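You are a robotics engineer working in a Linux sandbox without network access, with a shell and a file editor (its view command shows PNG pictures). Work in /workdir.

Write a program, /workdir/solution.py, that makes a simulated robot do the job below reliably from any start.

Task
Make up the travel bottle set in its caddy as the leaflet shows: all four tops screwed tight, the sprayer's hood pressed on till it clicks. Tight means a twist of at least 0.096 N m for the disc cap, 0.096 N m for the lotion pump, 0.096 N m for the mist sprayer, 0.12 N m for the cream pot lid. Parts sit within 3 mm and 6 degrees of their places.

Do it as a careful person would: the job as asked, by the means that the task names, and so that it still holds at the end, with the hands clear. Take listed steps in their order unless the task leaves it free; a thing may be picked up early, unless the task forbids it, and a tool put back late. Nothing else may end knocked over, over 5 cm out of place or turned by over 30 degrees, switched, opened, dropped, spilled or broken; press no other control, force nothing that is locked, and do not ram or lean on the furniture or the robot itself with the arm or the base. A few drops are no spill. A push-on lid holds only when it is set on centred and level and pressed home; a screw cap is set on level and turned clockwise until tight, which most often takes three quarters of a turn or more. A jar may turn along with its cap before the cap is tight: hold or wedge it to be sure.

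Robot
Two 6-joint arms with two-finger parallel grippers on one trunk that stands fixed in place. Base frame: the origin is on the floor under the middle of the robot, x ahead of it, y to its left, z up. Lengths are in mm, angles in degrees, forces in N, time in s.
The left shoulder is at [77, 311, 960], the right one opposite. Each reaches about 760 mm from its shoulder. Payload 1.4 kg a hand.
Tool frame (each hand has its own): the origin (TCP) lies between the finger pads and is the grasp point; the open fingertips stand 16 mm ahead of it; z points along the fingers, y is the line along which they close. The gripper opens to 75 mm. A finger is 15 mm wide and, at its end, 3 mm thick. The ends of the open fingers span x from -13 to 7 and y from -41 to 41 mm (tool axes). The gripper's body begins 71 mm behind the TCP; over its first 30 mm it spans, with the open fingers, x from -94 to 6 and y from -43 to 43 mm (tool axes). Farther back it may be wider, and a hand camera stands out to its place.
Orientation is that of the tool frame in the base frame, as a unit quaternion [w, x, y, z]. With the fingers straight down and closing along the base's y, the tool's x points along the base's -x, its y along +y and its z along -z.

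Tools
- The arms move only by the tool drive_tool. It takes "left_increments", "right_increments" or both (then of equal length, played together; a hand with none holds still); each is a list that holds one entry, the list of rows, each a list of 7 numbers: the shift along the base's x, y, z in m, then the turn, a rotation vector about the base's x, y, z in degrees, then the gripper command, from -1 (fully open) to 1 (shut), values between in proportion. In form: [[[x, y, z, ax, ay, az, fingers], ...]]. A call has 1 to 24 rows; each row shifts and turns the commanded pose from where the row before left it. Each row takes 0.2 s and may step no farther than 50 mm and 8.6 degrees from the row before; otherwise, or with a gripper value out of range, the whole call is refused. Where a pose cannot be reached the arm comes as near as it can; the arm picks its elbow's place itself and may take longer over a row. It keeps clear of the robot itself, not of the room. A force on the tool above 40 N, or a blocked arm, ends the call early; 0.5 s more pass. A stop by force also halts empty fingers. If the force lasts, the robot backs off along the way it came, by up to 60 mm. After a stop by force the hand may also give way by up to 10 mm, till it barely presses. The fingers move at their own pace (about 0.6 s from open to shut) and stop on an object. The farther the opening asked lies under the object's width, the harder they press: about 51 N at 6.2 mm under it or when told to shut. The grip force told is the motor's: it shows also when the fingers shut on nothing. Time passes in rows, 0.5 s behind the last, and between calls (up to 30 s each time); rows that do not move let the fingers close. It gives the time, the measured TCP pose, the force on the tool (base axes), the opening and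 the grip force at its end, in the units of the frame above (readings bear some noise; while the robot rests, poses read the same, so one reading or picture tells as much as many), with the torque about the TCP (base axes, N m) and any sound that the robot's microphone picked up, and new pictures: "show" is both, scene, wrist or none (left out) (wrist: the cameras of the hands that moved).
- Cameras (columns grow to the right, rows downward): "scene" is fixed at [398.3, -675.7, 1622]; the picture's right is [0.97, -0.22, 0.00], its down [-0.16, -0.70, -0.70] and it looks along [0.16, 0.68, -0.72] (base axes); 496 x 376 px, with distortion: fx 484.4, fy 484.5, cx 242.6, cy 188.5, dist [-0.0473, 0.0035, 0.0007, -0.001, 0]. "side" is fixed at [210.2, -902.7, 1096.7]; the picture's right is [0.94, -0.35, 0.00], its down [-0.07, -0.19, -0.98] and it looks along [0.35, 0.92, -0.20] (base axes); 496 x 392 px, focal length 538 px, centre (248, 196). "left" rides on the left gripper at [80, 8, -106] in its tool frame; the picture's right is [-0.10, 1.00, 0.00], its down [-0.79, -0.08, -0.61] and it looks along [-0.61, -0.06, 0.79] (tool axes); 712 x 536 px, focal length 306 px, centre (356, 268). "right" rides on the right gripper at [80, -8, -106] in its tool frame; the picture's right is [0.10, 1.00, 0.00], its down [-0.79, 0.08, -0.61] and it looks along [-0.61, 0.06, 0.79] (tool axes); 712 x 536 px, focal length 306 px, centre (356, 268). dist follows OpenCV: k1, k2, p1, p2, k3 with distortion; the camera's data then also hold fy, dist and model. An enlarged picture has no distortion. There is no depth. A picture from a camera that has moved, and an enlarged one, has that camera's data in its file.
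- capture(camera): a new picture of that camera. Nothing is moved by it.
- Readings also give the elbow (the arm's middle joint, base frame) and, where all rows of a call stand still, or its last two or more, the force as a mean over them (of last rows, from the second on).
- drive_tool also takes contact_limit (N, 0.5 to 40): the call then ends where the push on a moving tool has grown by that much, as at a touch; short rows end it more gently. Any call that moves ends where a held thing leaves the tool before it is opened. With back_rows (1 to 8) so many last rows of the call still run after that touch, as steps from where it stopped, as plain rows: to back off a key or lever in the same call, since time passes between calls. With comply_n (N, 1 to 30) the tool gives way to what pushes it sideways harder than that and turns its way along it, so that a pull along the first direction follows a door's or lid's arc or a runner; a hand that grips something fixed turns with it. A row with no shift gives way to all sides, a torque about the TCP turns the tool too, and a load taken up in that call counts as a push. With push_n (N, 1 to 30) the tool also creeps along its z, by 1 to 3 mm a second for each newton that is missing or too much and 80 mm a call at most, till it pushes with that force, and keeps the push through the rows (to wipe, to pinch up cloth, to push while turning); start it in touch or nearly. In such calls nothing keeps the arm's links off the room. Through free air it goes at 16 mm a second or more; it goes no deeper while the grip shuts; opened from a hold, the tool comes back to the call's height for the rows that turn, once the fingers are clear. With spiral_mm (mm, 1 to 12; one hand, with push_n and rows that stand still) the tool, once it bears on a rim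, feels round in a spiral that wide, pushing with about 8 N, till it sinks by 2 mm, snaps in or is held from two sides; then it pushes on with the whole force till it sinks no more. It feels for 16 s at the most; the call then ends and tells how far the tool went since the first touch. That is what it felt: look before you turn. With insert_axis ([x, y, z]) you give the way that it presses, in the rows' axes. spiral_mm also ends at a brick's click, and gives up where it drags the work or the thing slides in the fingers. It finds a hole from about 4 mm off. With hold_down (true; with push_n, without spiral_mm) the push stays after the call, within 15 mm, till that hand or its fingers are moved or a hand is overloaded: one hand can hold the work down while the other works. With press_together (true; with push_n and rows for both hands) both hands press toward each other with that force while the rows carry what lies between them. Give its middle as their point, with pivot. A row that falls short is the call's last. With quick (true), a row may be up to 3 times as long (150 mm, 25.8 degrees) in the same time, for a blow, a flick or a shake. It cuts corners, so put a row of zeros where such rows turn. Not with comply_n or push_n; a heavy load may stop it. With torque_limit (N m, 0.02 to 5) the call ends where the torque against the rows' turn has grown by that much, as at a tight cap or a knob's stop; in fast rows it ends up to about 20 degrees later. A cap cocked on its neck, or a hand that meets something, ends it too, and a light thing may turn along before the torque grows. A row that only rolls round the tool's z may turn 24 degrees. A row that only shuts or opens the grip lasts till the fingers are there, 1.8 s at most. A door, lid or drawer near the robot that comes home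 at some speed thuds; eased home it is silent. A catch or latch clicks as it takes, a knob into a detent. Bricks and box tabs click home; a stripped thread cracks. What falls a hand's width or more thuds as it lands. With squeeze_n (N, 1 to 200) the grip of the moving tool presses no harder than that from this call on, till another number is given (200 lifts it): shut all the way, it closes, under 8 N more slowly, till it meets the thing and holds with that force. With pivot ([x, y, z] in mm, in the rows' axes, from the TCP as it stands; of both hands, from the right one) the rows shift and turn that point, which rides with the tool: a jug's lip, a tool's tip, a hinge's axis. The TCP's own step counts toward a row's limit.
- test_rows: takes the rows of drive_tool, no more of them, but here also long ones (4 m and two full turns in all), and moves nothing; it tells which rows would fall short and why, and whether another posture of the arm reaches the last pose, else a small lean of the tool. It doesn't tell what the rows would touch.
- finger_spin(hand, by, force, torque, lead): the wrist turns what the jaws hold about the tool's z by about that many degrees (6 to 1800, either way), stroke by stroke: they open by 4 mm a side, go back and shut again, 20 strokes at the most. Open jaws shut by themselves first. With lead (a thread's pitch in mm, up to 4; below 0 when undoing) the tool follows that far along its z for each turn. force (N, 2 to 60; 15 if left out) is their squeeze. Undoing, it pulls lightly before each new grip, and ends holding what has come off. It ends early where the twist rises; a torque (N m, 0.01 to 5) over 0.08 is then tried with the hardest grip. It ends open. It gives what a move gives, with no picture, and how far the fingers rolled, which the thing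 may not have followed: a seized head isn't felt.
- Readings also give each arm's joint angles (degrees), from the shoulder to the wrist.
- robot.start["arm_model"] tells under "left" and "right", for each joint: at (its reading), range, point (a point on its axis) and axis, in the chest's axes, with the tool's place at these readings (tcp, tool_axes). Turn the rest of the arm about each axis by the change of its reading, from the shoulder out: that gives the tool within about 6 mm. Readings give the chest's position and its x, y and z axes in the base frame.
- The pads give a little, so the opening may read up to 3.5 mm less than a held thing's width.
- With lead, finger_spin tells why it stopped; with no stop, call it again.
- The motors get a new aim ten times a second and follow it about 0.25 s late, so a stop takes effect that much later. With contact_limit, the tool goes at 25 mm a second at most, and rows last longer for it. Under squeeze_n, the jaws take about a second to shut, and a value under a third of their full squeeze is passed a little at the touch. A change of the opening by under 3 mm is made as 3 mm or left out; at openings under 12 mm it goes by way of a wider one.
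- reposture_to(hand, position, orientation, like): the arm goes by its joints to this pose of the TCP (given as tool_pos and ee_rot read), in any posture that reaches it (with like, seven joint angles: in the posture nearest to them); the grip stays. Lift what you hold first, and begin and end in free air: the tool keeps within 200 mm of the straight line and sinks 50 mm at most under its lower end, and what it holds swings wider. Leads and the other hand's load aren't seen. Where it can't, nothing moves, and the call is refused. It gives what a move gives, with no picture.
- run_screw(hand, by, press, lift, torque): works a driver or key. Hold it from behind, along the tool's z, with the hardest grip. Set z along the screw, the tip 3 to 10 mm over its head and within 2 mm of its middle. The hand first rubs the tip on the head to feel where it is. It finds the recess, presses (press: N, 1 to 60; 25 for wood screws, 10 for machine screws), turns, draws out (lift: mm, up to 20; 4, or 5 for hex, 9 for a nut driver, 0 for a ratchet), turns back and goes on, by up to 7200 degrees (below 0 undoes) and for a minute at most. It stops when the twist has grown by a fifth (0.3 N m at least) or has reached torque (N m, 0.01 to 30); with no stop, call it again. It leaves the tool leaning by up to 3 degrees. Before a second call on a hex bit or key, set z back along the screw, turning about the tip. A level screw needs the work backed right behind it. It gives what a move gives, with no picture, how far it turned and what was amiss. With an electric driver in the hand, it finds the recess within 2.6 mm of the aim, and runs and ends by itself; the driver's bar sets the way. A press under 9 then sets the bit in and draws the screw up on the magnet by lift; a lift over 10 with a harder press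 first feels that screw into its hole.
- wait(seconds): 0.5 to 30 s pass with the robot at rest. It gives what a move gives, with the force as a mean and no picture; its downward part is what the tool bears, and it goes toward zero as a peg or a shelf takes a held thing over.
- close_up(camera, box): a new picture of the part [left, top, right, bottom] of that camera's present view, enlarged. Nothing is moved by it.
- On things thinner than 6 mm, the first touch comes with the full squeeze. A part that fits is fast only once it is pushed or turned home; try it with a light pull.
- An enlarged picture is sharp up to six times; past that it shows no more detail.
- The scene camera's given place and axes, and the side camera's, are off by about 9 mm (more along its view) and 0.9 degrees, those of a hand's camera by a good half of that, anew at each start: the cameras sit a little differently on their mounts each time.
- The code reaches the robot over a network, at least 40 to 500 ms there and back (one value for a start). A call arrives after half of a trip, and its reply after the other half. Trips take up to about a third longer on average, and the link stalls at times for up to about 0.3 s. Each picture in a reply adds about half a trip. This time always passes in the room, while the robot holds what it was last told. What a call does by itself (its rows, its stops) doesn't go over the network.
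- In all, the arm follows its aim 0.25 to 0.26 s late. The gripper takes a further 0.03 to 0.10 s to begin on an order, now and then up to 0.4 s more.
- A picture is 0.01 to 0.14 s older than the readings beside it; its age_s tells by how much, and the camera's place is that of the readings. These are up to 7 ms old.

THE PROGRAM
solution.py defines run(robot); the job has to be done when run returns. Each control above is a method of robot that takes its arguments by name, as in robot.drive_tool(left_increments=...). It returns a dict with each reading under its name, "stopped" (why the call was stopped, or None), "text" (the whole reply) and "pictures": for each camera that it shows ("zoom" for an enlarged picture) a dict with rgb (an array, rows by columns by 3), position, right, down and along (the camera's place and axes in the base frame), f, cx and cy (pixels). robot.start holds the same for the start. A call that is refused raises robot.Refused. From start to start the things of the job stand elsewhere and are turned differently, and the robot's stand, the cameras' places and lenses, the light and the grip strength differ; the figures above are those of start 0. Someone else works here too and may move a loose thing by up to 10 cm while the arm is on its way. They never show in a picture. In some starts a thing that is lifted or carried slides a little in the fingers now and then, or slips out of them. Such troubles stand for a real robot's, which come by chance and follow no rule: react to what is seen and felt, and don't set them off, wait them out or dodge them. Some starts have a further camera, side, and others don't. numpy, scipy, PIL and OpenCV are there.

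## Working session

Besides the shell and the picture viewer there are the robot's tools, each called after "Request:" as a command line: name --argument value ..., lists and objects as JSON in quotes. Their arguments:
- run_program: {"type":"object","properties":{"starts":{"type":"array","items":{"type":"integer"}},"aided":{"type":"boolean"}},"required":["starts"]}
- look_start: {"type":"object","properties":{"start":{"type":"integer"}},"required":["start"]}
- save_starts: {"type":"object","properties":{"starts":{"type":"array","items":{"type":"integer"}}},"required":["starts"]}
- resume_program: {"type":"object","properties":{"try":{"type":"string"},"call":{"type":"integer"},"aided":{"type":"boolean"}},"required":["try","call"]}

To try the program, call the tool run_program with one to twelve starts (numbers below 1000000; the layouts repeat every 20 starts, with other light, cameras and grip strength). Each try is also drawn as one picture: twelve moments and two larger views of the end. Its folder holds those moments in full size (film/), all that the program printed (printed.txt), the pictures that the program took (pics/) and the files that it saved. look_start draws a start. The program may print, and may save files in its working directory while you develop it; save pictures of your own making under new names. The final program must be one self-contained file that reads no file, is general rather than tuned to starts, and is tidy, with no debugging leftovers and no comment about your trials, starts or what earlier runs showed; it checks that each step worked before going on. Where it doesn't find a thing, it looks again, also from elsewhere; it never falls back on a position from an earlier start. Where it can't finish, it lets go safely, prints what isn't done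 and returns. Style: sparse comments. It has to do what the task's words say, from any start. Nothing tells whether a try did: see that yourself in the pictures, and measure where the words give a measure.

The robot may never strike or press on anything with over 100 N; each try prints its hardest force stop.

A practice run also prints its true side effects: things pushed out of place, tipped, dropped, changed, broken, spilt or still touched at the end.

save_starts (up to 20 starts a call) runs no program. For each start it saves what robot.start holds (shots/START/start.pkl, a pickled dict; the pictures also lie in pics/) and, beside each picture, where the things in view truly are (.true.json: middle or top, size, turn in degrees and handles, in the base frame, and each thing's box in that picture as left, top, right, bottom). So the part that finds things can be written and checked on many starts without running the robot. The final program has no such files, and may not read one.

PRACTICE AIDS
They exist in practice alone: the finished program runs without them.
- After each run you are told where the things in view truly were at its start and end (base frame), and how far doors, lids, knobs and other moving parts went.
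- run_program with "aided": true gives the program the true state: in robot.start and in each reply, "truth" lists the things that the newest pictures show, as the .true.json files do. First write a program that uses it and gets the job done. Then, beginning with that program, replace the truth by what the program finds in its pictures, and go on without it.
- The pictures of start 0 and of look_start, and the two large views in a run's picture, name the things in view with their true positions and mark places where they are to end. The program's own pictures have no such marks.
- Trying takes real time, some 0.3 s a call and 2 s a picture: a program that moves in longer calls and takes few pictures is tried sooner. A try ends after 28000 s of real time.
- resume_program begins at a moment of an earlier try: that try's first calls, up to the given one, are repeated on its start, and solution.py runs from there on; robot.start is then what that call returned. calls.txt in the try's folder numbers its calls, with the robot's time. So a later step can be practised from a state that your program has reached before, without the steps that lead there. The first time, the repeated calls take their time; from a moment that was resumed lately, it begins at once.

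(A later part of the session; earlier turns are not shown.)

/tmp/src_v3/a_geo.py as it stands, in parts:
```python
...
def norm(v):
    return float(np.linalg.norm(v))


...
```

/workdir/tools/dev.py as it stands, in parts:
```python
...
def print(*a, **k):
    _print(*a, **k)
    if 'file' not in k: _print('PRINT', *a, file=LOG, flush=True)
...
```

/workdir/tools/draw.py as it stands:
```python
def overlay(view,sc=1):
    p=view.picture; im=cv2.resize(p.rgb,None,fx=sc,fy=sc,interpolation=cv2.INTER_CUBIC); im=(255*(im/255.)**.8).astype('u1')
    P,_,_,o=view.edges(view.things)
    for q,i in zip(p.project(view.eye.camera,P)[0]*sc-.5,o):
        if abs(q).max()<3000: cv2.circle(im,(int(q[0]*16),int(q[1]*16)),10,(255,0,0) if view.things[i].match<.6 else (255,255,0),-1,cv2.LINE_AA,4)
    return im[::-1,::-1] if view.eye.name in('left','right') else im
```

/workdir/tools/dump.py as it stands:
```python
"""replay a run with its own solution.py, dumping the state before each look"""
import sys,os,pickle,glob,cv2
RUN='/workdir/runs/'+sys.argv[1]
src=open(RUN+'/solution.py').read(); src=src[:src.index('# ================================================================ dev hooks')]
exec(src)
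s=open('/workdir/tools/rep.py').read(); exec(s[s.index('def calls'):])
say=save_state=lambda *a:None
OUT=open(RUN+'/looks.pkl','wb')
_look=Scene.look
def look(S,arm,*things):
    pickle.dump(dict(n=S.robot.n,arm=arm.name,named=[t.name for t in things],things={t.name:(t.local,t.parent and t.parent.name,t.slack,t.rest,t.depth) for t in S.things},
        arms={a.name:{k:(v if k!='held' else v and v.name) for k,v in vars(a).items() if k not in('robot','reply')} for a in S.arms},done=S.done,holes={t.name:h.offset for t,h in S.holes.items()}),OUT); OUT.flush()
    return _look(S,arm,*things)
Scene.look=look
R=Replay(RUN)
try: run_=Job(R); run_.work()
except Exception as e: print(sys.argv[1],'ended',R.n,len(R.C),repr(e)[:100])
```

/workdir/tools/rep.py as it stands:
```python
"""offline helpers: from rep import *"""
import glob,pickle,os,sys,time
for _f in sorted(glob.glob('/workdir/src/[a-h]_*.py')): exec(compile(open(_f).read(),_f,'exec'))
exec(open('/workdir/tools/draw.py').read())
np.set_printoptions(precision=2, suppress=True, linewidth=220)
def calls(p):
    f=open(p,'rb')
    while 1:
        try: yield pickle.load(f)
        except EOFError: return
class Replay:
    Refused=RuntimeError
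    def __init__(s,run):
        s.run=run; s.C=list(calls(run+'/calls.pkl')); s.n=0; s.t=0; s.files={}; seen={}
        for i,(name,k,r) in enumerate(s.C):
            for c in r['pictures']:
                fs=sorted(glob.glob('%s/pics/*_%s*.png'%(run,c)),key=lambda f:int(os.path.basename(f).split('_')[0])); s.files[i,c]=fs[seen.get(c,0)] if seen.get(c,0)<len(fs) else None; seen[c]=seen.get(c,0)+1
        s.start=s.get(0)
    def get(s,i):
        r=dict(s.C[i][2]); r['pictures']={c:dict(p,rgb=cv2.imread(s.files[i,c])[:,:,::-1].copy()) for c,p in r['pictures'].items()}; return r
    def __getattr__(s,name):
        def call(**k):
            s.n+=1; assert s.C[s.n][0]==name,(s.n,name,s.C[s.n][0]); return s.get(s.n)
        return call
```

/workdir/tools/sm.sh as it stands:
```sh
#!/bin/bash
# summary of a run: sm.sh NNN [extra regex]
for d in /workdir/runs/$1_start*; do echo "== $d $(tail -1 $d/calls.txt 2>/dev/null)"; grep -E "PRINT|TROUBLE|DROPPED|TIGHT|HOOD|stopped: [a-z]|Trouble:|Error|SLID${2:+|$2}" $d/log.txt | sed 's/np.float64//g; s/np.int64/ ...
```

```bash
cd /workdir && ps aux | grep -c "dump.py"; cat /tmp/dump.log; ls -la runs/021_start*/looks.pkl; W=170 tools/sm.sh 021 "PLAN|SWING|PRESS|landed|poor look" | head -230
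```

```text
5
-rw-r--r-- 1 agent agent 1818798 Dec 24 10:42 runs/021_start0/looks.pkl
-rw-r--r-- 1 agent agent 2745966 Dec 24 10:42 runs/021_start5/looks.pkl
== /workdir/runs/021_start0 1430 2547.9 s drive_tool
PLAN green left ((-0.30224135304572997), 50) caddy [ 0. 96.  6.]
   landed green 0.3 0
PLAN orange left ((-0.23275127713856136), 50) caddy [ 0. 32.  6.]
   landed orange 0.4 0
PLAN blue left ((-0.51172583742634), 50) caddy [  0. -32.   6.]
   landed blue 0.4 0
PLAN pot left ((-34.34564372630531), 50) caddy [  0. -98.   6.]
TROUBLE pot the fingers did not close on the pot
PLAN pot left ((-31.9689810811868), 50) caddy [  0. -98.   6.]
  #181 drive_tool stopped: stopped in row 4 (left hand): the held thing left the tool; the commanded pose is now the measured one {'stopped in row 4 (left hand)': 'the he
TROUBLE pot the left arm was stopped: stopped in row 4 (left hand): the held thing left the tool; the commanded pose is now the measured one
DROPPED pot
PLAN pot left ((-12.826210296897152), 50) caddy [  0. -98.   6.]
   landed pot 0.6 0
PLAN disc left ((0), 50) green [ 0.   0.  82.8]
TROUBLE disc the disc is not where it was
PLAN disc left ((0), 50) green [ 0.   0.  82.8]
   landed disc -0.9 0
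SWING left 50 -68 48
TIGHT disc True 740.0 height 76.7 caddy [640.12 109.09 725.03] -7.046768501014313
PLAN pump left ((-16), 70) orange [ 0.   0.  82.8]
   landed pump -0.6 0
SWING left 62 -76 44
TIGHT pump True 737.5 height 76.9 caddy [635.05 112.29 725.04] -11.496858767201752
PLAN sprayer right ((0), 56) blue [ 0.   0.  82.8]
SLID sprayer [-0.81  0.07 -1.34  0.05 -1.95  0.14]
   landed sprayer -0.8 0
PLAN sprayer right ((0), 56) blue [ 0.   0.  82.8]
SLID sprayer [-0.29  0.07 -0.54  0.16 -5.03  0.24]
   landed sprayer -0.2 0
PLAN sprayer right ((0), 56) blue [ 0.   0.  82.8]
SLID sprayer [ 0.57  0.06 -1.88 -0.49 -2.41 -0.33]
   landed sprayer 0.6 0
PLAN sprayer right ((0), 56) blue [ 0.   0.  82.8]
SLID sprayer [-1.25  0.   -0.4  -0.61 -5.36  0.48]
   landed sprayer 59.5 0
SLID sprayer [ 0.86 -0.03 -0.9  -0.29  2.7   0.7 ]
   landed sprayer 1.2 0
PLAN sprayer right ((0), 56) blue [ 0.   0.  82.8]
SLID sprayer [ 5.57 -0.02  1.5   0.2  -3.19 -0.4 ]
   landed sprayer -0.4 0
PLAN sprayer right ((0), 56) blue [ 0.   0.  82.8]
SLID sprayer [-2.81 -0.01 -1.39 -0.08 -1.75 -0.42]
   landed sprayer 57.0 0
   landed sprayer -1.6 0
SWING left 50 -76 32
TROUBLE sprayer no clear way for the left arm
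SWING left 50 -76 32
TIGHT sprayer True 715.0 height 76.8 caddy [639.27 112.27 725.04] -17.443241933889794
PLAN hood right ((0), 56) sprayer [ 0.   0.  18.4]
   landed hood -0.5 0
PRESS left [(-20), 38]
HOOD [ 0.12 -0.02 17.02] 0.35557924211531156
PLAN lid left ((0), 50) pot [ 0.  0. 45.]
   landed lid 2.8 0
SWING right 50 -12 76
TIGHT lid True 745.0 height 40.9 caddy [644.07 111.9  725.05] -23.549822570379625
PRINT The set is made up.
== /workdir/runs/021_start1 215 405.8 s drive_tool
PLAN green left ((0.2582041145116847), 50) caddy [ 0. 96.  6.]
   landed green 0.4 0
PLAN orange left ((-0.33657980760444417), 50) caddy [ 0. 32.  6.]
   landed orange -0.2 0
PLAN blue left ((-0.4021067049280518), 50) caddy [  0. -32.   6.]
   landed blue -0.0 0
PLAN pot left ((-0.3816254444518563), 50) caddy [  0. -98.   6.]
   landed pot 0.8 0
PLAN disc left ((0), 50) green [ 0.   0.  82.8]
   landed disc 2.8 0
SWING left 50 -68 52
      poor look 0.36
      poor look 0.34
  #211 drive_tool stopped: stopped in row 3 (left hand): the force on the tool passed its limit at 40 N (the readings are from after the stop); the commanded pose is now 
TROUBLE disc the left arm was stopped: stopped in row 3 (left hand): the force on the tool passed its limit at 40 N (the readings are from after the stop); the commanded 
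PRINT Stopped: no clear way for the left arm.
PRINT The left hand is not clear: no clear way for the left arm.
PRINT Not done: disc, pump, sprayer, hood, lid.
== /workdir/runs/021_start2 401 644.8 s drive_tool
PLAN green left ((0.9927826559589832), 50) caddy [ 0. 96.  6.]
   landed green 0.2 0
PLAN orange left ((0.4761531878730665), 50) caddy [ 0. 32.  6.]
   landed orange -0.6 0
PLAN blue left ((0.36601411405887774), 50) caddy [  0. -32.   6.]
   landed blue 1.0 0
PLAN pot left ((0.411811509634866), 50) caddy [  0. -98.   6.]
   landed pot -0.9 0
PLAN disc left ((0), 50) green [ 0.   0.  82.8]
   landed disc -1.7 0
SWING left 50 -64 48
TIGHT disc True 740.0 height 76.8 caddy [625.08 121.9  746.38] -5.24410365682225
PLAN pump left ((-8), 70) orange [ 0.   0.  82.8]
   landed pump 58.1 0
   landed pump 3.1 0
SWING left 62 -76 48
TROUBLE pump no clear way for the left arm
PRINT Stopped: no clear way for the left arm.
PRINT The left hand is not clear: no clear way for the left arm.
PRINT Not done: pump, sprayer, hood, lid.
== /workdir/runs/021_start5 1096 1971.2 s drive_tool
PLAN green left ((1.1421453577708007), 50) caddy [ 0. 96.  6.]
   landed green -0.0 0
PLAN orange left ((0.4734428018896182), 50) caddy [ 0. 32.  6.]
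   landed orange -0.4 0
PLAN blue left ((0.4467758497004013), 50) caddy [  0. -32.   6.]
   landed blue 0.6 0
PLAN pot left ((0.500686331465424), 50) caddy [  0. -98.   6.]
   landed pot 4.0 0
   landed pot 2.0 0
PLAN disc left ((0), 50) green [ 0.   0.  82.8]
   landed disc -0.5 0
SWING left 50 -64 48
TIGHT disc True 742.5 height 76.9 caddy [617.43 112.4  778.46] -4.8422223124525665
PLAN pump left ((-16), 70) orange [ 0.   0.  82.8]
   landed pump 0.2 0
SWING left 62 -76 44
TIGHT pump True 737.5 height 76.8 caddy [613.55 114.   778.46] -8.365370871432006
PLAN sprayer right ((0), 56) blue [ 0.   0.  82.8]
   landed sprayer 56.1 0
SLID sprayer [-0.78  0.02 -0.64  0.07 -2.3  -0.09]
   landed sprayer 1.2 0
PLAN sprayer right ((0), 56) blue [ 0.   0.  82.8]
   landed sprayer 0.2 0
SWING left 50 -72 32
TIGHT sprayer True 742.5 height 76.9 caddy [610.91 115.15 778.46] -10.110913410298217
PLAN hood right ((0), 56) sprayer [ 0.   0.  18.4]
   landed hood -1.4 0
PRESS left [(-20), 38]
HOOD [ 0.12 -0.02 16.96] 0.10029780989229009
PLAN lid left ((0), 50) pot [ 0.  0. 45.]
   landed lid 1.4 0
SWING right 56 -20 80
TIGHT lid True 740.0 height 40.8 caddy [612.86 115.08 778.45] -14.03063658113275
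PRINT The set is made up.
== /workdir/runs/021_start6 676 1136.2 s drive_tool
PLAN green left ((-0.6574230143588409), 50) caddy [ 0. 96.  6.]
   landed green 0.1 0
PLAN orange left ((-0.6677257553392266), 50) caddy [ 0. 32.  6.]
SLID orange [ 3.52 -0.04  3.61 -0.49 -6.35 -0.24]
   landed orange -0.3 0
PLAN blue left ((-0.6578424719176752), 50) caddy [  0. -32.   6.]
   landed blue -0.1 0
PLAN pot left ((-0.6767756837434149), 50) caddy [  0. -98.   6.]
   landed pot -0.7 0
PLAN disc left ((0), 50) green [ 0.   0.  82.8]
   landed disc 3.9 0
   landed disc -1.6 0
SWING left 50 -68 48
TIGHT disc True 745.0 height 76.8 caddy [675.97 129.39 760.35] -7.970604438796283
PLAN pump left ((-8), 70) orange [ 0.   0.  82.8]
   landed pump 59.1 0
   landed pump 2.5 0
SWING left 62 -76 44
TIGHT pump True 767.5 height 76.9 caddy [659.14 134.   760.34] -8.770986590475523
PLAN sprayer right ((8), 70) blue [ 0.   0.  82.8]
   landed sprayer -1.2 0
SWING left 50 -76 32
PRINT Stopped: row 1 steps farther than a row can; nothing moved.
PRINT Not done: sprayer, hood, lid.
== /workdir/runs/021_start8 862 1350.7 s drive_tool
PLAN green left ((1.9982206066844839), 50) caddy [ 0. 96.  6.]
   landed green 0.1 0
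PLAN orange left ((1.7786535933269292), 50) caddy [ 0. 32.  6.]
   landed orange 4.1 0
SLID orange [ 2.96 -0.07  1.09  0.07  0.54  0.03]
   landed orange -0.3 0
PLAN blue left ((1.9274862315108763), 50) caddy [  0. -32.   6.]
SLID blue [ 2.51  0.    4.03 -0.49 -8.22 -0.1 ]
   landed blue -0.1 0
PLAN pot left ((1.852148586448017), 50) caddy [  0. -98.   6.]
   landed pot -0.4 0
PLAN disc left ((0), 50) green [ 0.   0.  82.8]
   landed disc -1.0 0
SWING left 50 -64 48
TIGHT disc True 742.5 height 76.8 caddy [649.28  93.75 755.8 ] -2.2064894509490087
PLAN pump left ((-16), 70) orange [ 0.   0.  82.8]
   landed pump -0.3 0
SWING left 62 -76 48
TIGHT pump True 737.5 height 76.8 caddy [646.86  95.18 755.81] -3.9697507705265016
PLAN sprayer right ((0), 56) blue [ 0.   0.  82.8]
SLID sprayer [-0.36  0.1  -2.   -0.22 -1.44  0.31]
   landed sprayer 0.0 0
SWING left 50 -72 32
TIGHT sprayer True 750.0 height 76.8 caddy [644.9   95.85 755.81] -5.528562615092267
PLAN hood right ((0), 50) board [-85.  25.   0.]
   landed hood -1.6 0
PLAN hood left ((0), 50) sprayer [ 0.   0.  18.4]
   landed hood 0.7 0
PRESS left [(-24), 38]
HOOD [ 0.11  0.   17.  ] 0.13527283001221085
PLAN lid left ((0), 50) pot [ 0.  0. 45.]
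   landed lid 2.4 0
SWING right 50 -12 80
PRINT Stopped: row 1 steps farther than a row can; nothing moved.
PRINT Not done: lid.
```

```bash
cd /workdir && tail -12 runs/021_start6/log.txt | cut -c1-260; tail -4 runs/021_start6/calls.txt | cut -c1-300; echo; tail -12 runs/021_start8/log.txt | cut -c1-260
```

```text
      sink -2.9 aim -2.9 [-0.91  0.47 -0.    0.11 -0.23  0.04] 4.5
   landed sprayer -1.2 0
STATE sprayer_on call 657
   stroke sprayer 57.5 [-0.01 -0.01 -0.01 -0.04  0.01  0.04] base 0.05 25.1
#669 t=1117 look right innov [ 2.67  0.62  4.1   0.21 -0.58  0.03] all 0.83 board:0.95/21 caddy:0.80/521[ 0.   0.5 -0.   0.   0.  -0.1] blue:0.95/100[-0.8  0.7 -0.  -0.  -0.  -0.6] sprayer:0.79/163[-0.9  0.8 -0.  -0.1 -0.  -0.6] 2.3s
      caddy est-true [-0.7  2.9 -0.2] lean 0.1/0 yaw -8/-98.0 [748.0, 782.0]
      blue est-true [-1.5  2.7  0.3] lean 0.0/0 yaw -9/-99.0 [754.0, 843.0]
      sprayer est-true [-1.5  2.8 -0.8] lean 0.0/0 yaw -2/-98.0 [776.0, 873.0]
SWING left 50 -76 32
  #673 drive_tool stopped: None {'left hand out of reach, approached as far as the arm can': "row 5 (row 5: the arm would meet the robot's body; short by 14.0 mm and 1.0 degrees)"}
PRINT Stopped: row 1 steps farther than a row can; nothing moved.
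PRINT Not done: sprayer, hood, lid.
673 1131.0 s drive_tool
674 1132.6 s drive_tool
675 1134.8 s drive_tool
676 1136.2 s drive_tool

      sink -0.2 aim 0.3 [-1.1   0.57 -0.    0.06  0.21  0.18] 4.5
   landed lid 2.4 0
STATE lid_on call 846
   stroke lid 37.5 [-0.04 -0.01  0.03  0.02 -0.05] base 0.05 41.5
#855 t=1334 look left innov [ 0.13 -0.14  0.06  0.06 -0.   -0.  ] all 0.88 board:1.00/33 caddy:0.93/456[ 0.1 -0.3 -0.  -0.  -0.   0.3] pot:0.91/66[-0.3 -0.4  0.  -0.  -0.1 -1.8] lid:0.94/173[-0.3 -0.4  1.7 -0.  -0.1 -1.9] 0.7s
      caddy est-true [ 0.6  0.7 -0.1] lean 0.0/0 yaw -7/-98.0 [748.0, 782.0]
      pot est-true [0.6 0.4 0.4] lean 0.1/0 yaw -9/-100.0 [754.0, 805.0]
      lid est-true [ 0.6  0.3 -0.5] lean 0.1/0 yaw -19/-107.0 [800.0, 817.0]
SWING right 50 -12 80
  #859 drive_tool stopped: None {'right hand out of reach, approached as far as the arm can': "row 4 (row 4: the arm would meet the robot's body; short by 18.0 mm and 0.0 degrees)"}
PRINT Stopped: row 1 steps farther than a row can; nothing moved.
PRINT Not done: lid.
```

```bash
cd /workdir && for d in runs/021_start*; do grep -B3 "landed" $d/log.txt | grep -E "sink|landed" | awk '/sink/{s=s" "$2"("$NF")"} /landed/{print $2, $3, "<-", s; s=""}'; done | sort | column -t | cut -c1-100
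```

```text
bash: column: command not found
```

```bash
cd /workdir && for d in runs/021_start*; do grep -B4 "landed" $d/log.txt | grep -E "sink|landed" | awk '/sink/{s=s" "$2"("$NF")"} /landed/{print $2, $3, "<-", s; s=""}'; done | sort | cut -c1-100
```

```text
blue -0.0 <-  -0.6(0) -0.9(0) -2.2(3) -3.3(4.5)
blue -0.1 <-  -0.6(0) -1.1(0) -2.0(3) -3.3(4.5)
blue -0.1 <-  -0.6(3) -0.6(0) -1.6(3) -2.2(4.5)
blue 0.4 <-  0.1(0) -1.2(0) -1.7(3) -2.1(4.5)
blue 0.6 <-  -0.5(0) -0.5(0) -1.5(3) -2.4(4.5)
blue 1.0 <-  -0.5(0) -0.9(0) -1.3(3) -2.2(4.5)
disc -0.5 <-  -0.0(0) -1.1(0) -1.6(3) -2.3(4.5)
disc -0.9 <-  -1.1(0) -1.3(0) -2.0(3) -3.0(4.5)
disc -1.0 <-  -0.3(0) -1.4(0) -2.3(3) -2.9(4.5)
disc -1.6 <-  -1.5(0) -2.0(0) -2.3(3) -3.8(4.5)
disc -1.7 <-  -1.0(0) -1.5(0) -2.6(3) -3.2(4.5)
disc 2.8 <-  -0.9(0) -0.4(0) -1.7(3) -2.1(4.5)
disc 3.9 <-  -0.3(3) 1.0(0) -0.9(3) -1.4(4.5)
green -0.0 <-  -0.1(0) -0.4(0) -1.5(3) -2.2(4.5)
green 0.1 <-  -0.2(0) -0.8(0) -1.9(3) -2.5(4.5)
green 0.1 <-  0.5(0) 0.0(0) -1.1(3) -2.0(4.5)
green 0.2 <-  -0.3(0) -0.8(0) -0.9(3) -2.0(4.5)
green 0.3 <-  0.4(0) -0.3(0) -0.4(3) -2.0(4.5)
green 0.4 <-  0.2(0) -0.7(0) -1.1(3) -1.9(4.5)
hood -0.5 <-  -1.0(0) -1.5(0) -2.9(3) -3.4(4.5)
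hood -1.4 <-  -1.0(0) -1.0(0) -2.7(3) -3.9(4.5)
hood -1.6 <-  -1.7(0) -2.1(0) -2.5(3) -3.2(4.5)
hood 0.7 <-  -0.8(0) -0.7(0) -2.1(3) -2.2(4.5)
lid 1.4 <-  0.8(0) 0.5(0) -0.6(3) -0.6(4.5)
lid 2.4 <-  2.7(0) 1.4(0) 0.3(3) -0.2(4.5)
lid 2.8 <-  1.4(0) 1.0(0) 1.2(3) -0.3(4.5)
orange -0.2 <-  -0.4(0) -0.9(0) -1.9(3) -2.6(4.5)
orange -0.3 <-  -0.3(0) -0.7(0) -1.8(3) -2.5(4.5)
orange -0.3 <-  0.4(0) -0.6(0) -1.0(3) -2.8(4.5)
orange -0.4 <-  -0.3(0) -0.8(0) -1.7(3) -2.7(4.5)
orange -0.6 <-  0.4(0) -0.8(0) -2.1(3) -3.1(4.5)
orange 0.4 <-  -0.1(0) -0.5(0) -0.7(3) -1.8(4.5)
orange 4.1 <-  3.6(0) 3.1(0) 2.2(3) 1.2(4.5)
pot -0.4 <-  -0.5(0) -0.9(0) -1.1(3) -2.5(4.5)
pot -0.7 <-  -0.7(0) -1.2(0) -2.4(3) -4.0(4.5)
pot -0.9 <-  -1.0(0) -1.1(0) -2.1(3) -3.6(4.5)
pot 0.6 <-  0.5(0) 0.3(0) -1.2(3) -2.0(4.5)
pot 0.8 <-  -0.4(0) -0.9(0) -2.5(3) -3.4(4.5)
pot 2.0 <-  -1.0(0) -1.7(0) -1.7(3) -2.8(4.5)
pot 4.0 <-  -0.0(0) 0.1(0) -0.8(3) -1.5(4.5)
pump -0.3 <-  -0.0(0) -0.3(0) -1.5(3) -2.4(4.5)
pump -0.6 <-  1.4(0) -1.1(0) -1.8(3) -2.5(4.5)
pump 0.2 <-  -0.7(0) -1.0(0) -1.4(3) -2.0(4.5)
pump 2.5 <-  -1.5(4.5) -0.7(0) -1.2(3) -2.1(4.5)
pump 3.1 <-  0.5(0) 0.1(0) -0.9(3) -1.6(4.5)
pump 58.1 <-  67.7(0) 67.3(0) 54.7(3)
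pump 59.1 <-  69.3(0) 54.7(3)
sprayer -0.2 <-  0.8(0) -0.1(0) -1.5(3) -3.5(4.5)
sprayer -0.4 <-  -0.3(0) -0.8(0) -1.6(3) -2.3(4.5)
sprayer -0.8 <-  -3.0(3) -0.7(0) -2.9(3) -4.4(4.5)
sprayer -1.2 <-  -0.9(0) -1.2(0) -2.9(3) -2.9(4.5)
sprayer -1.6 <-  -1.4(0) -1.5(0) -2.8(3) -4.0(4.5)
sprayer 0.0 <-  1.2(0) -0.1(0) -1.3(3) -2.5(4.5)
sprayer 0.2 <-  0.4(0) -0.1(0) -1.4(3) -2.5(4.5)
sprayer 0.6 <-  -0.1(0) -0.5(0) -1.5(3) -1.8(4.5)
sprayer 1.2 <-  0.5(0) 0.5(0) -0.4(3) -0.9(4.5)
sprayer 1.2 <-  1.4(0) 0.3(0) -0.4(3) -1.5(4.5)
sprayer 56.1 <-  67.5(0) 62.7(0) 56.4(0) 54.7(0)
sprayer 57.0 <-  62.2(0) 65.0(0) 60.2(0) 53.1(0)
sprayer 59.5 <-  59.4(0) 59.6(0) 58.5(3)
```

```bash
cd /workdir && for d in runs/021_start{0,5,6,8}; do echo $d; grep -E "^   stroke|^   height|TIGHT" $d/log.txt | grep -B4 TIGHT | cut -c1-250; done
```

```text
runs/021_start0
   height 76.7 yaw 65 caddy [647.02 105.2  725.03] -1.1
   stroke disc 32.5 [0.   0.02 0.15 0.11 0.12 0.13 0.28 0.32] base 0.04 24.9
   height 76.5 yaw 33 caddy [642.01 107.4  725.03] -5.1
   stroke disc 5.0 [0.2  0.27] base 0.04 24.9
TIGHT disc True 740.0 height 76.7 caddy [640.12 109.09 725.03] -7.046768501014313
--
   height 77.6 yaw 166 caddy [640.31 109.83 725.04] -7.5
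   stroke pump 105.0 [ 0.04 -0.04 -0.01  0.04 -0.01  0.    0.06  0.09  0.12  0.11  0.19  0.3 ] base 0.03 24.9
   height 76.8 yaw 65 caddy [637.66 111.37 725.04] -9.5
   stroke pump 5.0 [0.2 0.3] base 0.03 24.5
TIGHT pump True 737.5 height 76.9 caddy [635.05 112.29 725.04] -11.496858767201752
--
   height 76.9 yaw 47 caddy [635.43 111.84 725.05] -12.0
   stroke sprayer 25.0 [-0.01  0.05  0.15  0.24  0.33] base 0.03 24.5
   height 76.9 yaw 22 caddy [637.82 111.24 725.04] -14.4
   stroke sprayer 5.0 [0.34 0.32] base 0.03 24.9
TIGHT sprayer True 715.0 height 76.8 caddy [639.27 112.27 725.04] -17.443241933889794
--
   height 41.0 yaw 67 caddy [640.14 113.18 725.04] -17.7
   stroke lid 35.0 [-0.03  0.01  0.15  0.18  0.15  0.15  0.15  0.21  0.28] base 0.04 41.2
   height 40.7 yaw 33 caddy [640.87 112.65 725.05] -19.4
   stroke lid 7.5 [0.06 0.29 0.26] base 0.04 40.9
TIGHT lid True 745.0 height 40.9 caddy [644.07 111.9  725.05] -23.549822570379625
runs/021_start5
   height 77.6 yaw 79 caddy [625.71 112.72 778.46] -0.5
   stroke disc 52.5 [-0.02 -0.02  0.03  0.1   0.08  0.11  0.11  0.16  0.15  0.25  0.3 ] base 0.04 24.8
   height 77.1 yaw 27 caddy [623.38 112.45 778.46] -1.8
   stroke disc 5.0 [0.28 0.25] base 0.04 24.8
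TIGHT disc True 742.5 height 76.9 caddy [617.43 112.4  778.46] -4.8422223124525665
--
   height 77.6 yaw 166 caddy [616.45 113.04 778.46] -5.2
   stroke pump 102.5 [-0.03 -0.02  0.   -0.01 -0.04 -0.01  0.04  0.14  0.14  0.19  0.26] base 0.04 24.9
   height 76.8 yaw 68 caddy [616.24 113.26 778.46] -5.5
   stroke pump 5.0 [0.3  0.32] base 0.04 24.8
TIGHT pump True 737.5 height 76.8 caddy [613.55 114.   778.46] -8.365370871432006
--
   height 77.0 yaw 52 caddy [612.25 114.72 778.46] -9.0
   stroke sprayer 22.5 [0.02 0.09 0.08 0.15 0.12 0.16 0.14 0.22 0.23] base 0.04 25.0
   height 76.8 yaw 29 caddy [612.23 115.44 778.46] -9.1
   stroke sprayer 7.5 [0.14 0.23 0.28] base 0.04 24.6
TIGHT sprayer True 742.5 height 76.9 caddy [610.91 115.15 778.46] -10.110913410298217
--
   height 41.4 yaw 106 caddy [610.87 115.14 778.45] -10.4
   stroke lid 92.5 [ 0.05  0.01 -0.02  0.01  0.01  0.04  0.16  0.16  0.16  0.15  0.3   0.44] base 0.04 41.2
   height 40.6 yaw 13 caddy [611.4  116.29 778.45] -12.5
   stroke lid 5.0 [0.21 0.28] base 0.04 41.4
TIGHT lid True 740.0 height 40.8 caddy [612.86 115.08 778.45] -14.03063658113275
runs/021_start6
   height 76.5 yaw 60 caddy [683.32 127.41 760.37] -2.6
   stroke disc 32.5 [-0.03 -0.04  0.09  0.09  0.14  0.2   0.18  0.26] base 0.03 24.9
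   height 76.4 yaw 27 caddy [686.41 128.03 760.36] -3.8
   stroke disc 7.5 [0.15 0.21 0.22] base 0.03 24.6
TIGHT disc True 745.0 height 76.8 caddy [675.97 129.39 760.35] -7.970604438796283
--
   height 76.8 yaw 39 caddy [665.39 132.75 760.34] -4.6
   stroke pump 25.0 [0.04 0.06 0.13 0.22 0.21] base 0.04 24.9
   height 76.6 yaw 13 caddy [662.04 133.86 760.34] -6.6
   stroke pump 5.0 [0.23 0.28] base 0.04 24.6
TIGHT pump True 767.5 height 76.9 caddy [659.14 134.   760.34] -8.770986590475523
runs/021_start8
   height 77.0 yaw 86 caddy [658.37  93.01 755.79] 1.9
   stroke disc 47.5 [0.01 0.02 0.   0.12 0.12 0.17 0.18 0.18 0.25] base 0.03 24.9
   height 76.8 yaw 38 caddy [658.03  93.16 755.79] 1.8
   stroke disc 12.5 [0.16 0.14 0.17 0.24 0.23] base 0.03 24.6
TIGHT disc True 742.5 height 76.8 caddy [649.28  93.75 755.8 ] -2.2064894509490087
--
   height 76.8 yaw 71 caddy [648.98  94.59 755.81] -2.3
   stroke pump 12.5 [-0.01  0.17  0.19  0.16  0.26] base 0.04 24.9
   height 76.7 yaw 64 caddy [647.33  95.34 755.81] -3.7
   stroke pump 5.0 [0.19 0.31] base 0.04 24.6
TIGHT pump True 737.5 height 76.8 caddy [646.86  95.18 755.81] -3.9697507705265016
--
   height 77.0 yaw 55 caddy [646.2   95.39 755.8 ] -4.0
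   stroke sprayer 35.0 [0.04 0.02 0.13 0.1  0.18 0.13 0.16 0.21 0.22] base 0.03 24.9
   height 76.8 yaw 20 caddy [645.73  95.82 755.8 ] -4.5
   stroke sprayer 10.0 [0.14 0.12 0.24 0.32] base 0.03 24.6
TIGHT sprayer True 750.0 height 76.8 caddy [644.9   95.85 755.81] -5.528562615092267
```

```bash
cd /workdir && ls runs/021_start0 runs/021_start0/film; ls start0 start0/pics; cat shots/0/pics/*scene*.true.json | head -c 3000
```

```text
runs/021_start0:
calls.pkl
calls.txt
film
film.png
log.txt
looks.pkl
ov
pics
printed.txt
solution.py
state_blue.pkl
state_disc.pkl
state_disc_on.pkl
state_green.pkl
state_hood.pkl
state_hood_on.pkl
state_lid.pkl
state_lid_on.pkl
state_orange.pkl
state_pot.pkl
state_pump.pkl
state_pump_on.pkl
state_sprayer.pkl
state_sprayer_on.pkl

runs/021_start0/film:
00_0s.png
01_83s.png
02_136s.png
03_236s.png
04_375s.png
05_588s.png
06_851s.png
07_1051s.png
08_1298s.png
09_1679s.png
10_2070s.png
11_2548s.png
start0:
pics

start0/pics:
000_left.json
000_left.png
000_right.json
000_right.png
000_scene.json
000_scene.png
000_side.json
000_side.png
{"time_s": 0.0, "things": [{"name": "green refill bottle", "centre": [500.0, 235.0, 792.0], "size": [34.0, 34.0, 89.0], "yaw": -90.0, "tilt": 0, "foot_top_z": [748.0, 837.0], "box": [193, 153, 209, 185]}, {"name": "orange refill bottle", "centre": [500.0, 160.0, 792.0], "size": [34.0, 34.0, 89.0], "yaw": -90.0, "tilt": 0, "foot_top_z": [748.0, 837.0], "box": [197, 173, 214, 206]}, {"name": "blue refill bottle", "centre": [500.0, 85.0, 792.0], "size": [34.0, 34.0, 89.0], "yaw": -90.0, "tilt": 0, "foot_top_z": [748.0, 837.0], "box": [202, 195, 220, 229]}, {"name": "pink cream pot", "centre": [500.0, 5.0, 773.0], "size": [42.0, 42.0, 51.0], "yaw": -90.0, "tilt": 0, "foot_top_z": [748.0, 799.0], "box": [207, 230, 228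, 257]}, {"name": "disc cap", "centre": [490.0, -75.0, 760.0], "size": [26.0, 26.0, 24.0], "yaw": -90.0, "tilt": 0, "foot_top_z": [748.0, 772.0], "box": [214, 267, 226, 283]}, {"name": "lotion pump", "centre": [656.0, -110.0, 803.0], "size": [26.0, 33.0, 98.0], "yaw": -90.0, "tilt": 0, "foot_top_z": [754.0, 851.0], "box": [294, 245, 309, 265]}, {"name": "mist sprayer", "centre": [660.0, -185.0, 802.0], "size": [26.0, 26.0, 97.0], "yaw": -90.0, "tilt": 0, "foot_top_z": [754.0, 851.0], "box": [307, 276, 320, 294]}, {"name": "sprayer hood", "centre": [555.0, -185.0, 761.0], "size": [26.0, 26.0, 26.0], "yaw": 180.0, "tilt": 0, "foot_top_z": [748.0, 773.0], "box": [255, 305, 268, 322]}, {"name": "cream pot lid", "centre": [480.0, -160.0, 756.0], "size": [42.0, 42.0, 16.0], "yaw": -90.0, "tilt": 0, "foot_top_z": [748.0, 764.0], "box": [213, 300, 233, 322]}, {"name": "hair towel", "centre": [576.0, 576.0, 763.0], "corners": [[682.0, 479.0, 748.0], [667.0, 660.0, 745.0], [465.0, 712.0, 745.0], [480.0, 556.0, 754.0]], "top_z": 810.0, "own_corners": [[556.0, 567.0, 745.0], [682.0, 479.0, 748.0], [667.0, 660.0, 745.0], [465.0, 712.0, 745.0]], "lies_open": 0.33, "box": [164, 81, 249, 118]}]}
```

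View /workdir/runs/021_start0/film.png

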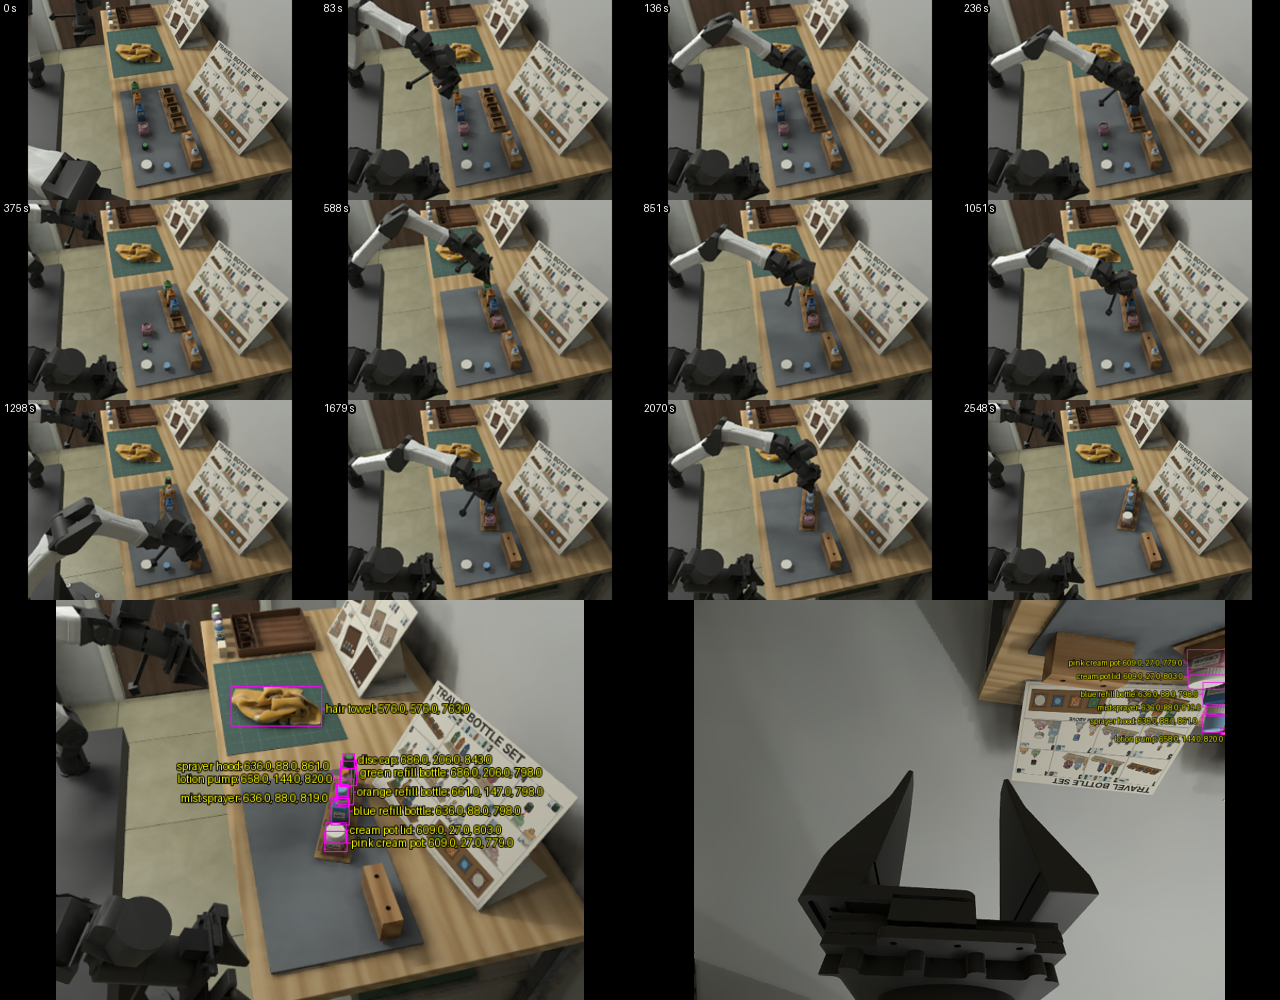

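View /workdir/start0/pics/000_scene.png

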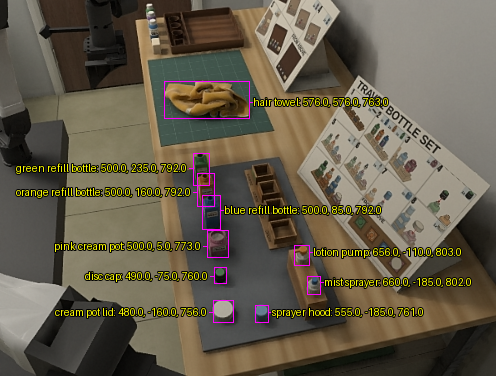

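```bash
cd /workdir && cat runs/021_start*/log.txt | grep "closed" | awk '{print $2, $3}' | sort -k1,1 -k2,2n | awk '{if($1!=p){if(p)print p,mn,mx,n; p=$1; mn=$2; n=0} mx=$2; n++} END{print p,mn,mx,n}'; cat > /tmp/t.py <<'E'
import sys; sys.path.insert(0,'/workdir/tools')
from rep import *
C=list(calls('/workdir/runs/021_start6/calls.pkl'))
for i in range(671,len(C)):
    name,k,r=C[i]
    for key,v in k.items():
        if 'incr' in key:
            R=np.array(v[0]); print(i,key,len(R),'sum',R[:,:3].sum(0)*1000,R[:,3:6].sum(0),'max',np.linalg.norm(R[:,:3],axis=1).max()*1000,np.linalg.norm(R[:,3:6],axis=1).max())
    print('   ',r.get('left_tool_pos'),r.get('left_joint angles'),r['text'][:300].replace('\n',' | '))
E
python /tmp/t.py
```

```text
blue 33.2 33.5 6
disc 24.5 25.4 46
green 33.3 33.5 6
hood 25.5 25.7 4
lid 40.7 41.6 30
orange 33.2 33.5 6
pot 41.2 41.5 7
pump 24.5 27.2 41
sprayer 24.5 25.5 48
671 right_increments 11 sum [ -71.28 -145.69   -1.88] [ 1.72  3.62 -0.23] max 18.462835193743057 0.4725529390461319
    [342.6, 352.0, 996.6] [-17.4, -43.7, 0.0, 150.7, 8.1, 75.8, -8.1] time: 1127.5 | left_tool_pos: [342.6, 352.0, 996.6] | left_ee_rot: [0.542, -0.001, 0.84, 0.016] | left_contact_force: [-0.3, 0.1, 0.0] | left_mean force: [0.05, -0.2, -0.05] | left_ft_torque: [0.0, 0.0, 0.0] | left_opening: 49.6 | left_finger_force: 0.0 | left_joint angles: [-17.4, -43.7, 0.0, 150.7, 8.1, 75.8, -8.
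672 left_increments 3 sum [0. 0. 0.] [0. 0. 0.] max 0.0 0.0
    [342.7, 352.1, 996.9] [-17.4, -43.8, 0.0, 150.7, 8.1, 75.8, -8.1] time: 1128.9 | left_tool_pos: [342.7, 352.1, 996.9] | left_ee_rot: [0.543, -0.002, 0.84, 0.016] | left_contact_force: [0.0, -0.1, 0.7] | left_mean force: [0.41, 0.06, 0.59] | left_ft_torque: [-0.02, 0.0, -0.04] | left_opening: 45.6 | left_finger_force: 0.1 | left_joint angles: [-17.4, -43.8, 0.0, 150.7, 8.1, 75.8, 
673 left_increments 24 sum [ 134.84 -309.43  -20.25] [-9.84 11.45 26.97] max 24.498546724113776 2.5901265455204783
    [264.5, 354.9, 1004.0] [-33.0, -66.0, 0.0, 151.7, 31.6, 62.5, -17.1] time: 1131.0 | left_tool_pos: [264.5, 354.9, 1004.0] | left_ee_rot: [0.544, 0.008, 0.839, 0.03] | left_contact_force: [-0.4, 1.5, 0.4] | left_ft_torque: [0.01, -0.08, -0.03] | left_opening: 45.6 | left_finger_force: 0.0 | left_joint angles: [-33.0, -66.0, 0.0, 151.7, 31.6, 62.5, -17.1] | left_elbow: [-126.1, 179.9,
674 left_increments 3 sum [ 2.28  2.27 -1.2 ] [-0.19  0.23  0.17] max 3.428882418980876 0.34469861864571477
    [264.8, 356.9, 997.8] [-33.8, -65.3, 0.0, 152.5, 31.2, 61.9, -17.4] time: 1132.6 | left_tool_pos: [264.8, 356.9, 997.8] | left_ee_rot: [0.538, 0.004, 0.843, 0.027] | left_contact_force: [0.6, -1.2, 0.5] | left_mean force: [0.52, -0.78, -0.08] | left_ft_torque: [0.0, -0.02, 0.0] | left_opening: 45.6 | left_finger_force: 0.0 | left_joint angles: [-33.8, -65.3, 0.0, 152.5, 31.2, 61.9,
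675 left_increments 7 sum [ 81.61  -3.85 -18.15] [-2.01  1.27  0.16] max 22.718907810486886 1.612018964289633
    [347.3, 354.3, 981.8] [-17.3, -40.5, 0.0, 151.7, 5.7, 76.3, -8.0] time: 1134.8 | left_tool_pos: [347.3, 354.3, 981.8] | left_ee_rot: [0.529, -0.006, 0.848, 0.014] | left_contact_force: [-0.6, -0.2, 0.4] | left_mean force: [-0.44, 0.56, 0.25] | left_ft_torque: [0.03, 0.0, 0.01] | left_opening: 45.6 | left_finger_force: 0.0 | left_joint angles: [-17.3, -40.5, 0.0, 151.7, 5.7, 76.3,
676 right_increments 3 sum [-0.89  0.63  0.24] [-0.12 -0.33 -0.02] max 1.1201612458196004 0.350596059022386
    [347.3, 354.3, 981.8] [-17.3, -40.5, 0.0, 151.7, 5.7, 76.3, -8.0] time: 1136.2 | left_tool_pos: [347.3, 354.3, 981.8] | left_ee_rot: [0.529, -0.006, 0.848, 0.014] | left_contact_force: [0.7, 1.0, 0.6] | left_mean force: [-0.23, -0.2, 0.74] | left_ft_torque: [0.05, -0.02, 0.02] | left_opening: 45.6 | left_finger_force: 0.0 | left_joint angles: [-17.3, -40.5, 0.0, 151.7, 5.7, 76.3,
```

```bash
cd /workdir && diff /tmp/src_v3/d_arm.py src/d_arm.py; cat /tmp/dump.log; sed -n '1,12p' runs/021_start6/printed.txt
```

```text
6c6
< LOWEST = np.array([-140, -80, 30, -82, -80, -112])
---
> LOWEST = np.array([-140, -50, 36, -82, -80, -112])  # the elbow is kept well bent
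169,170c169
<             if reply['stopped']:
<                 return reply['stopped']
---
>                 return reply['stopped'] or 'out of reach'
021_start8 ended 861 863 AssertionError((861, 'capture', 'drive_tool'))
Stopped: row 1 steps farther than a row can; nothing moved.
Not done: sprayer, hood, lid.
```

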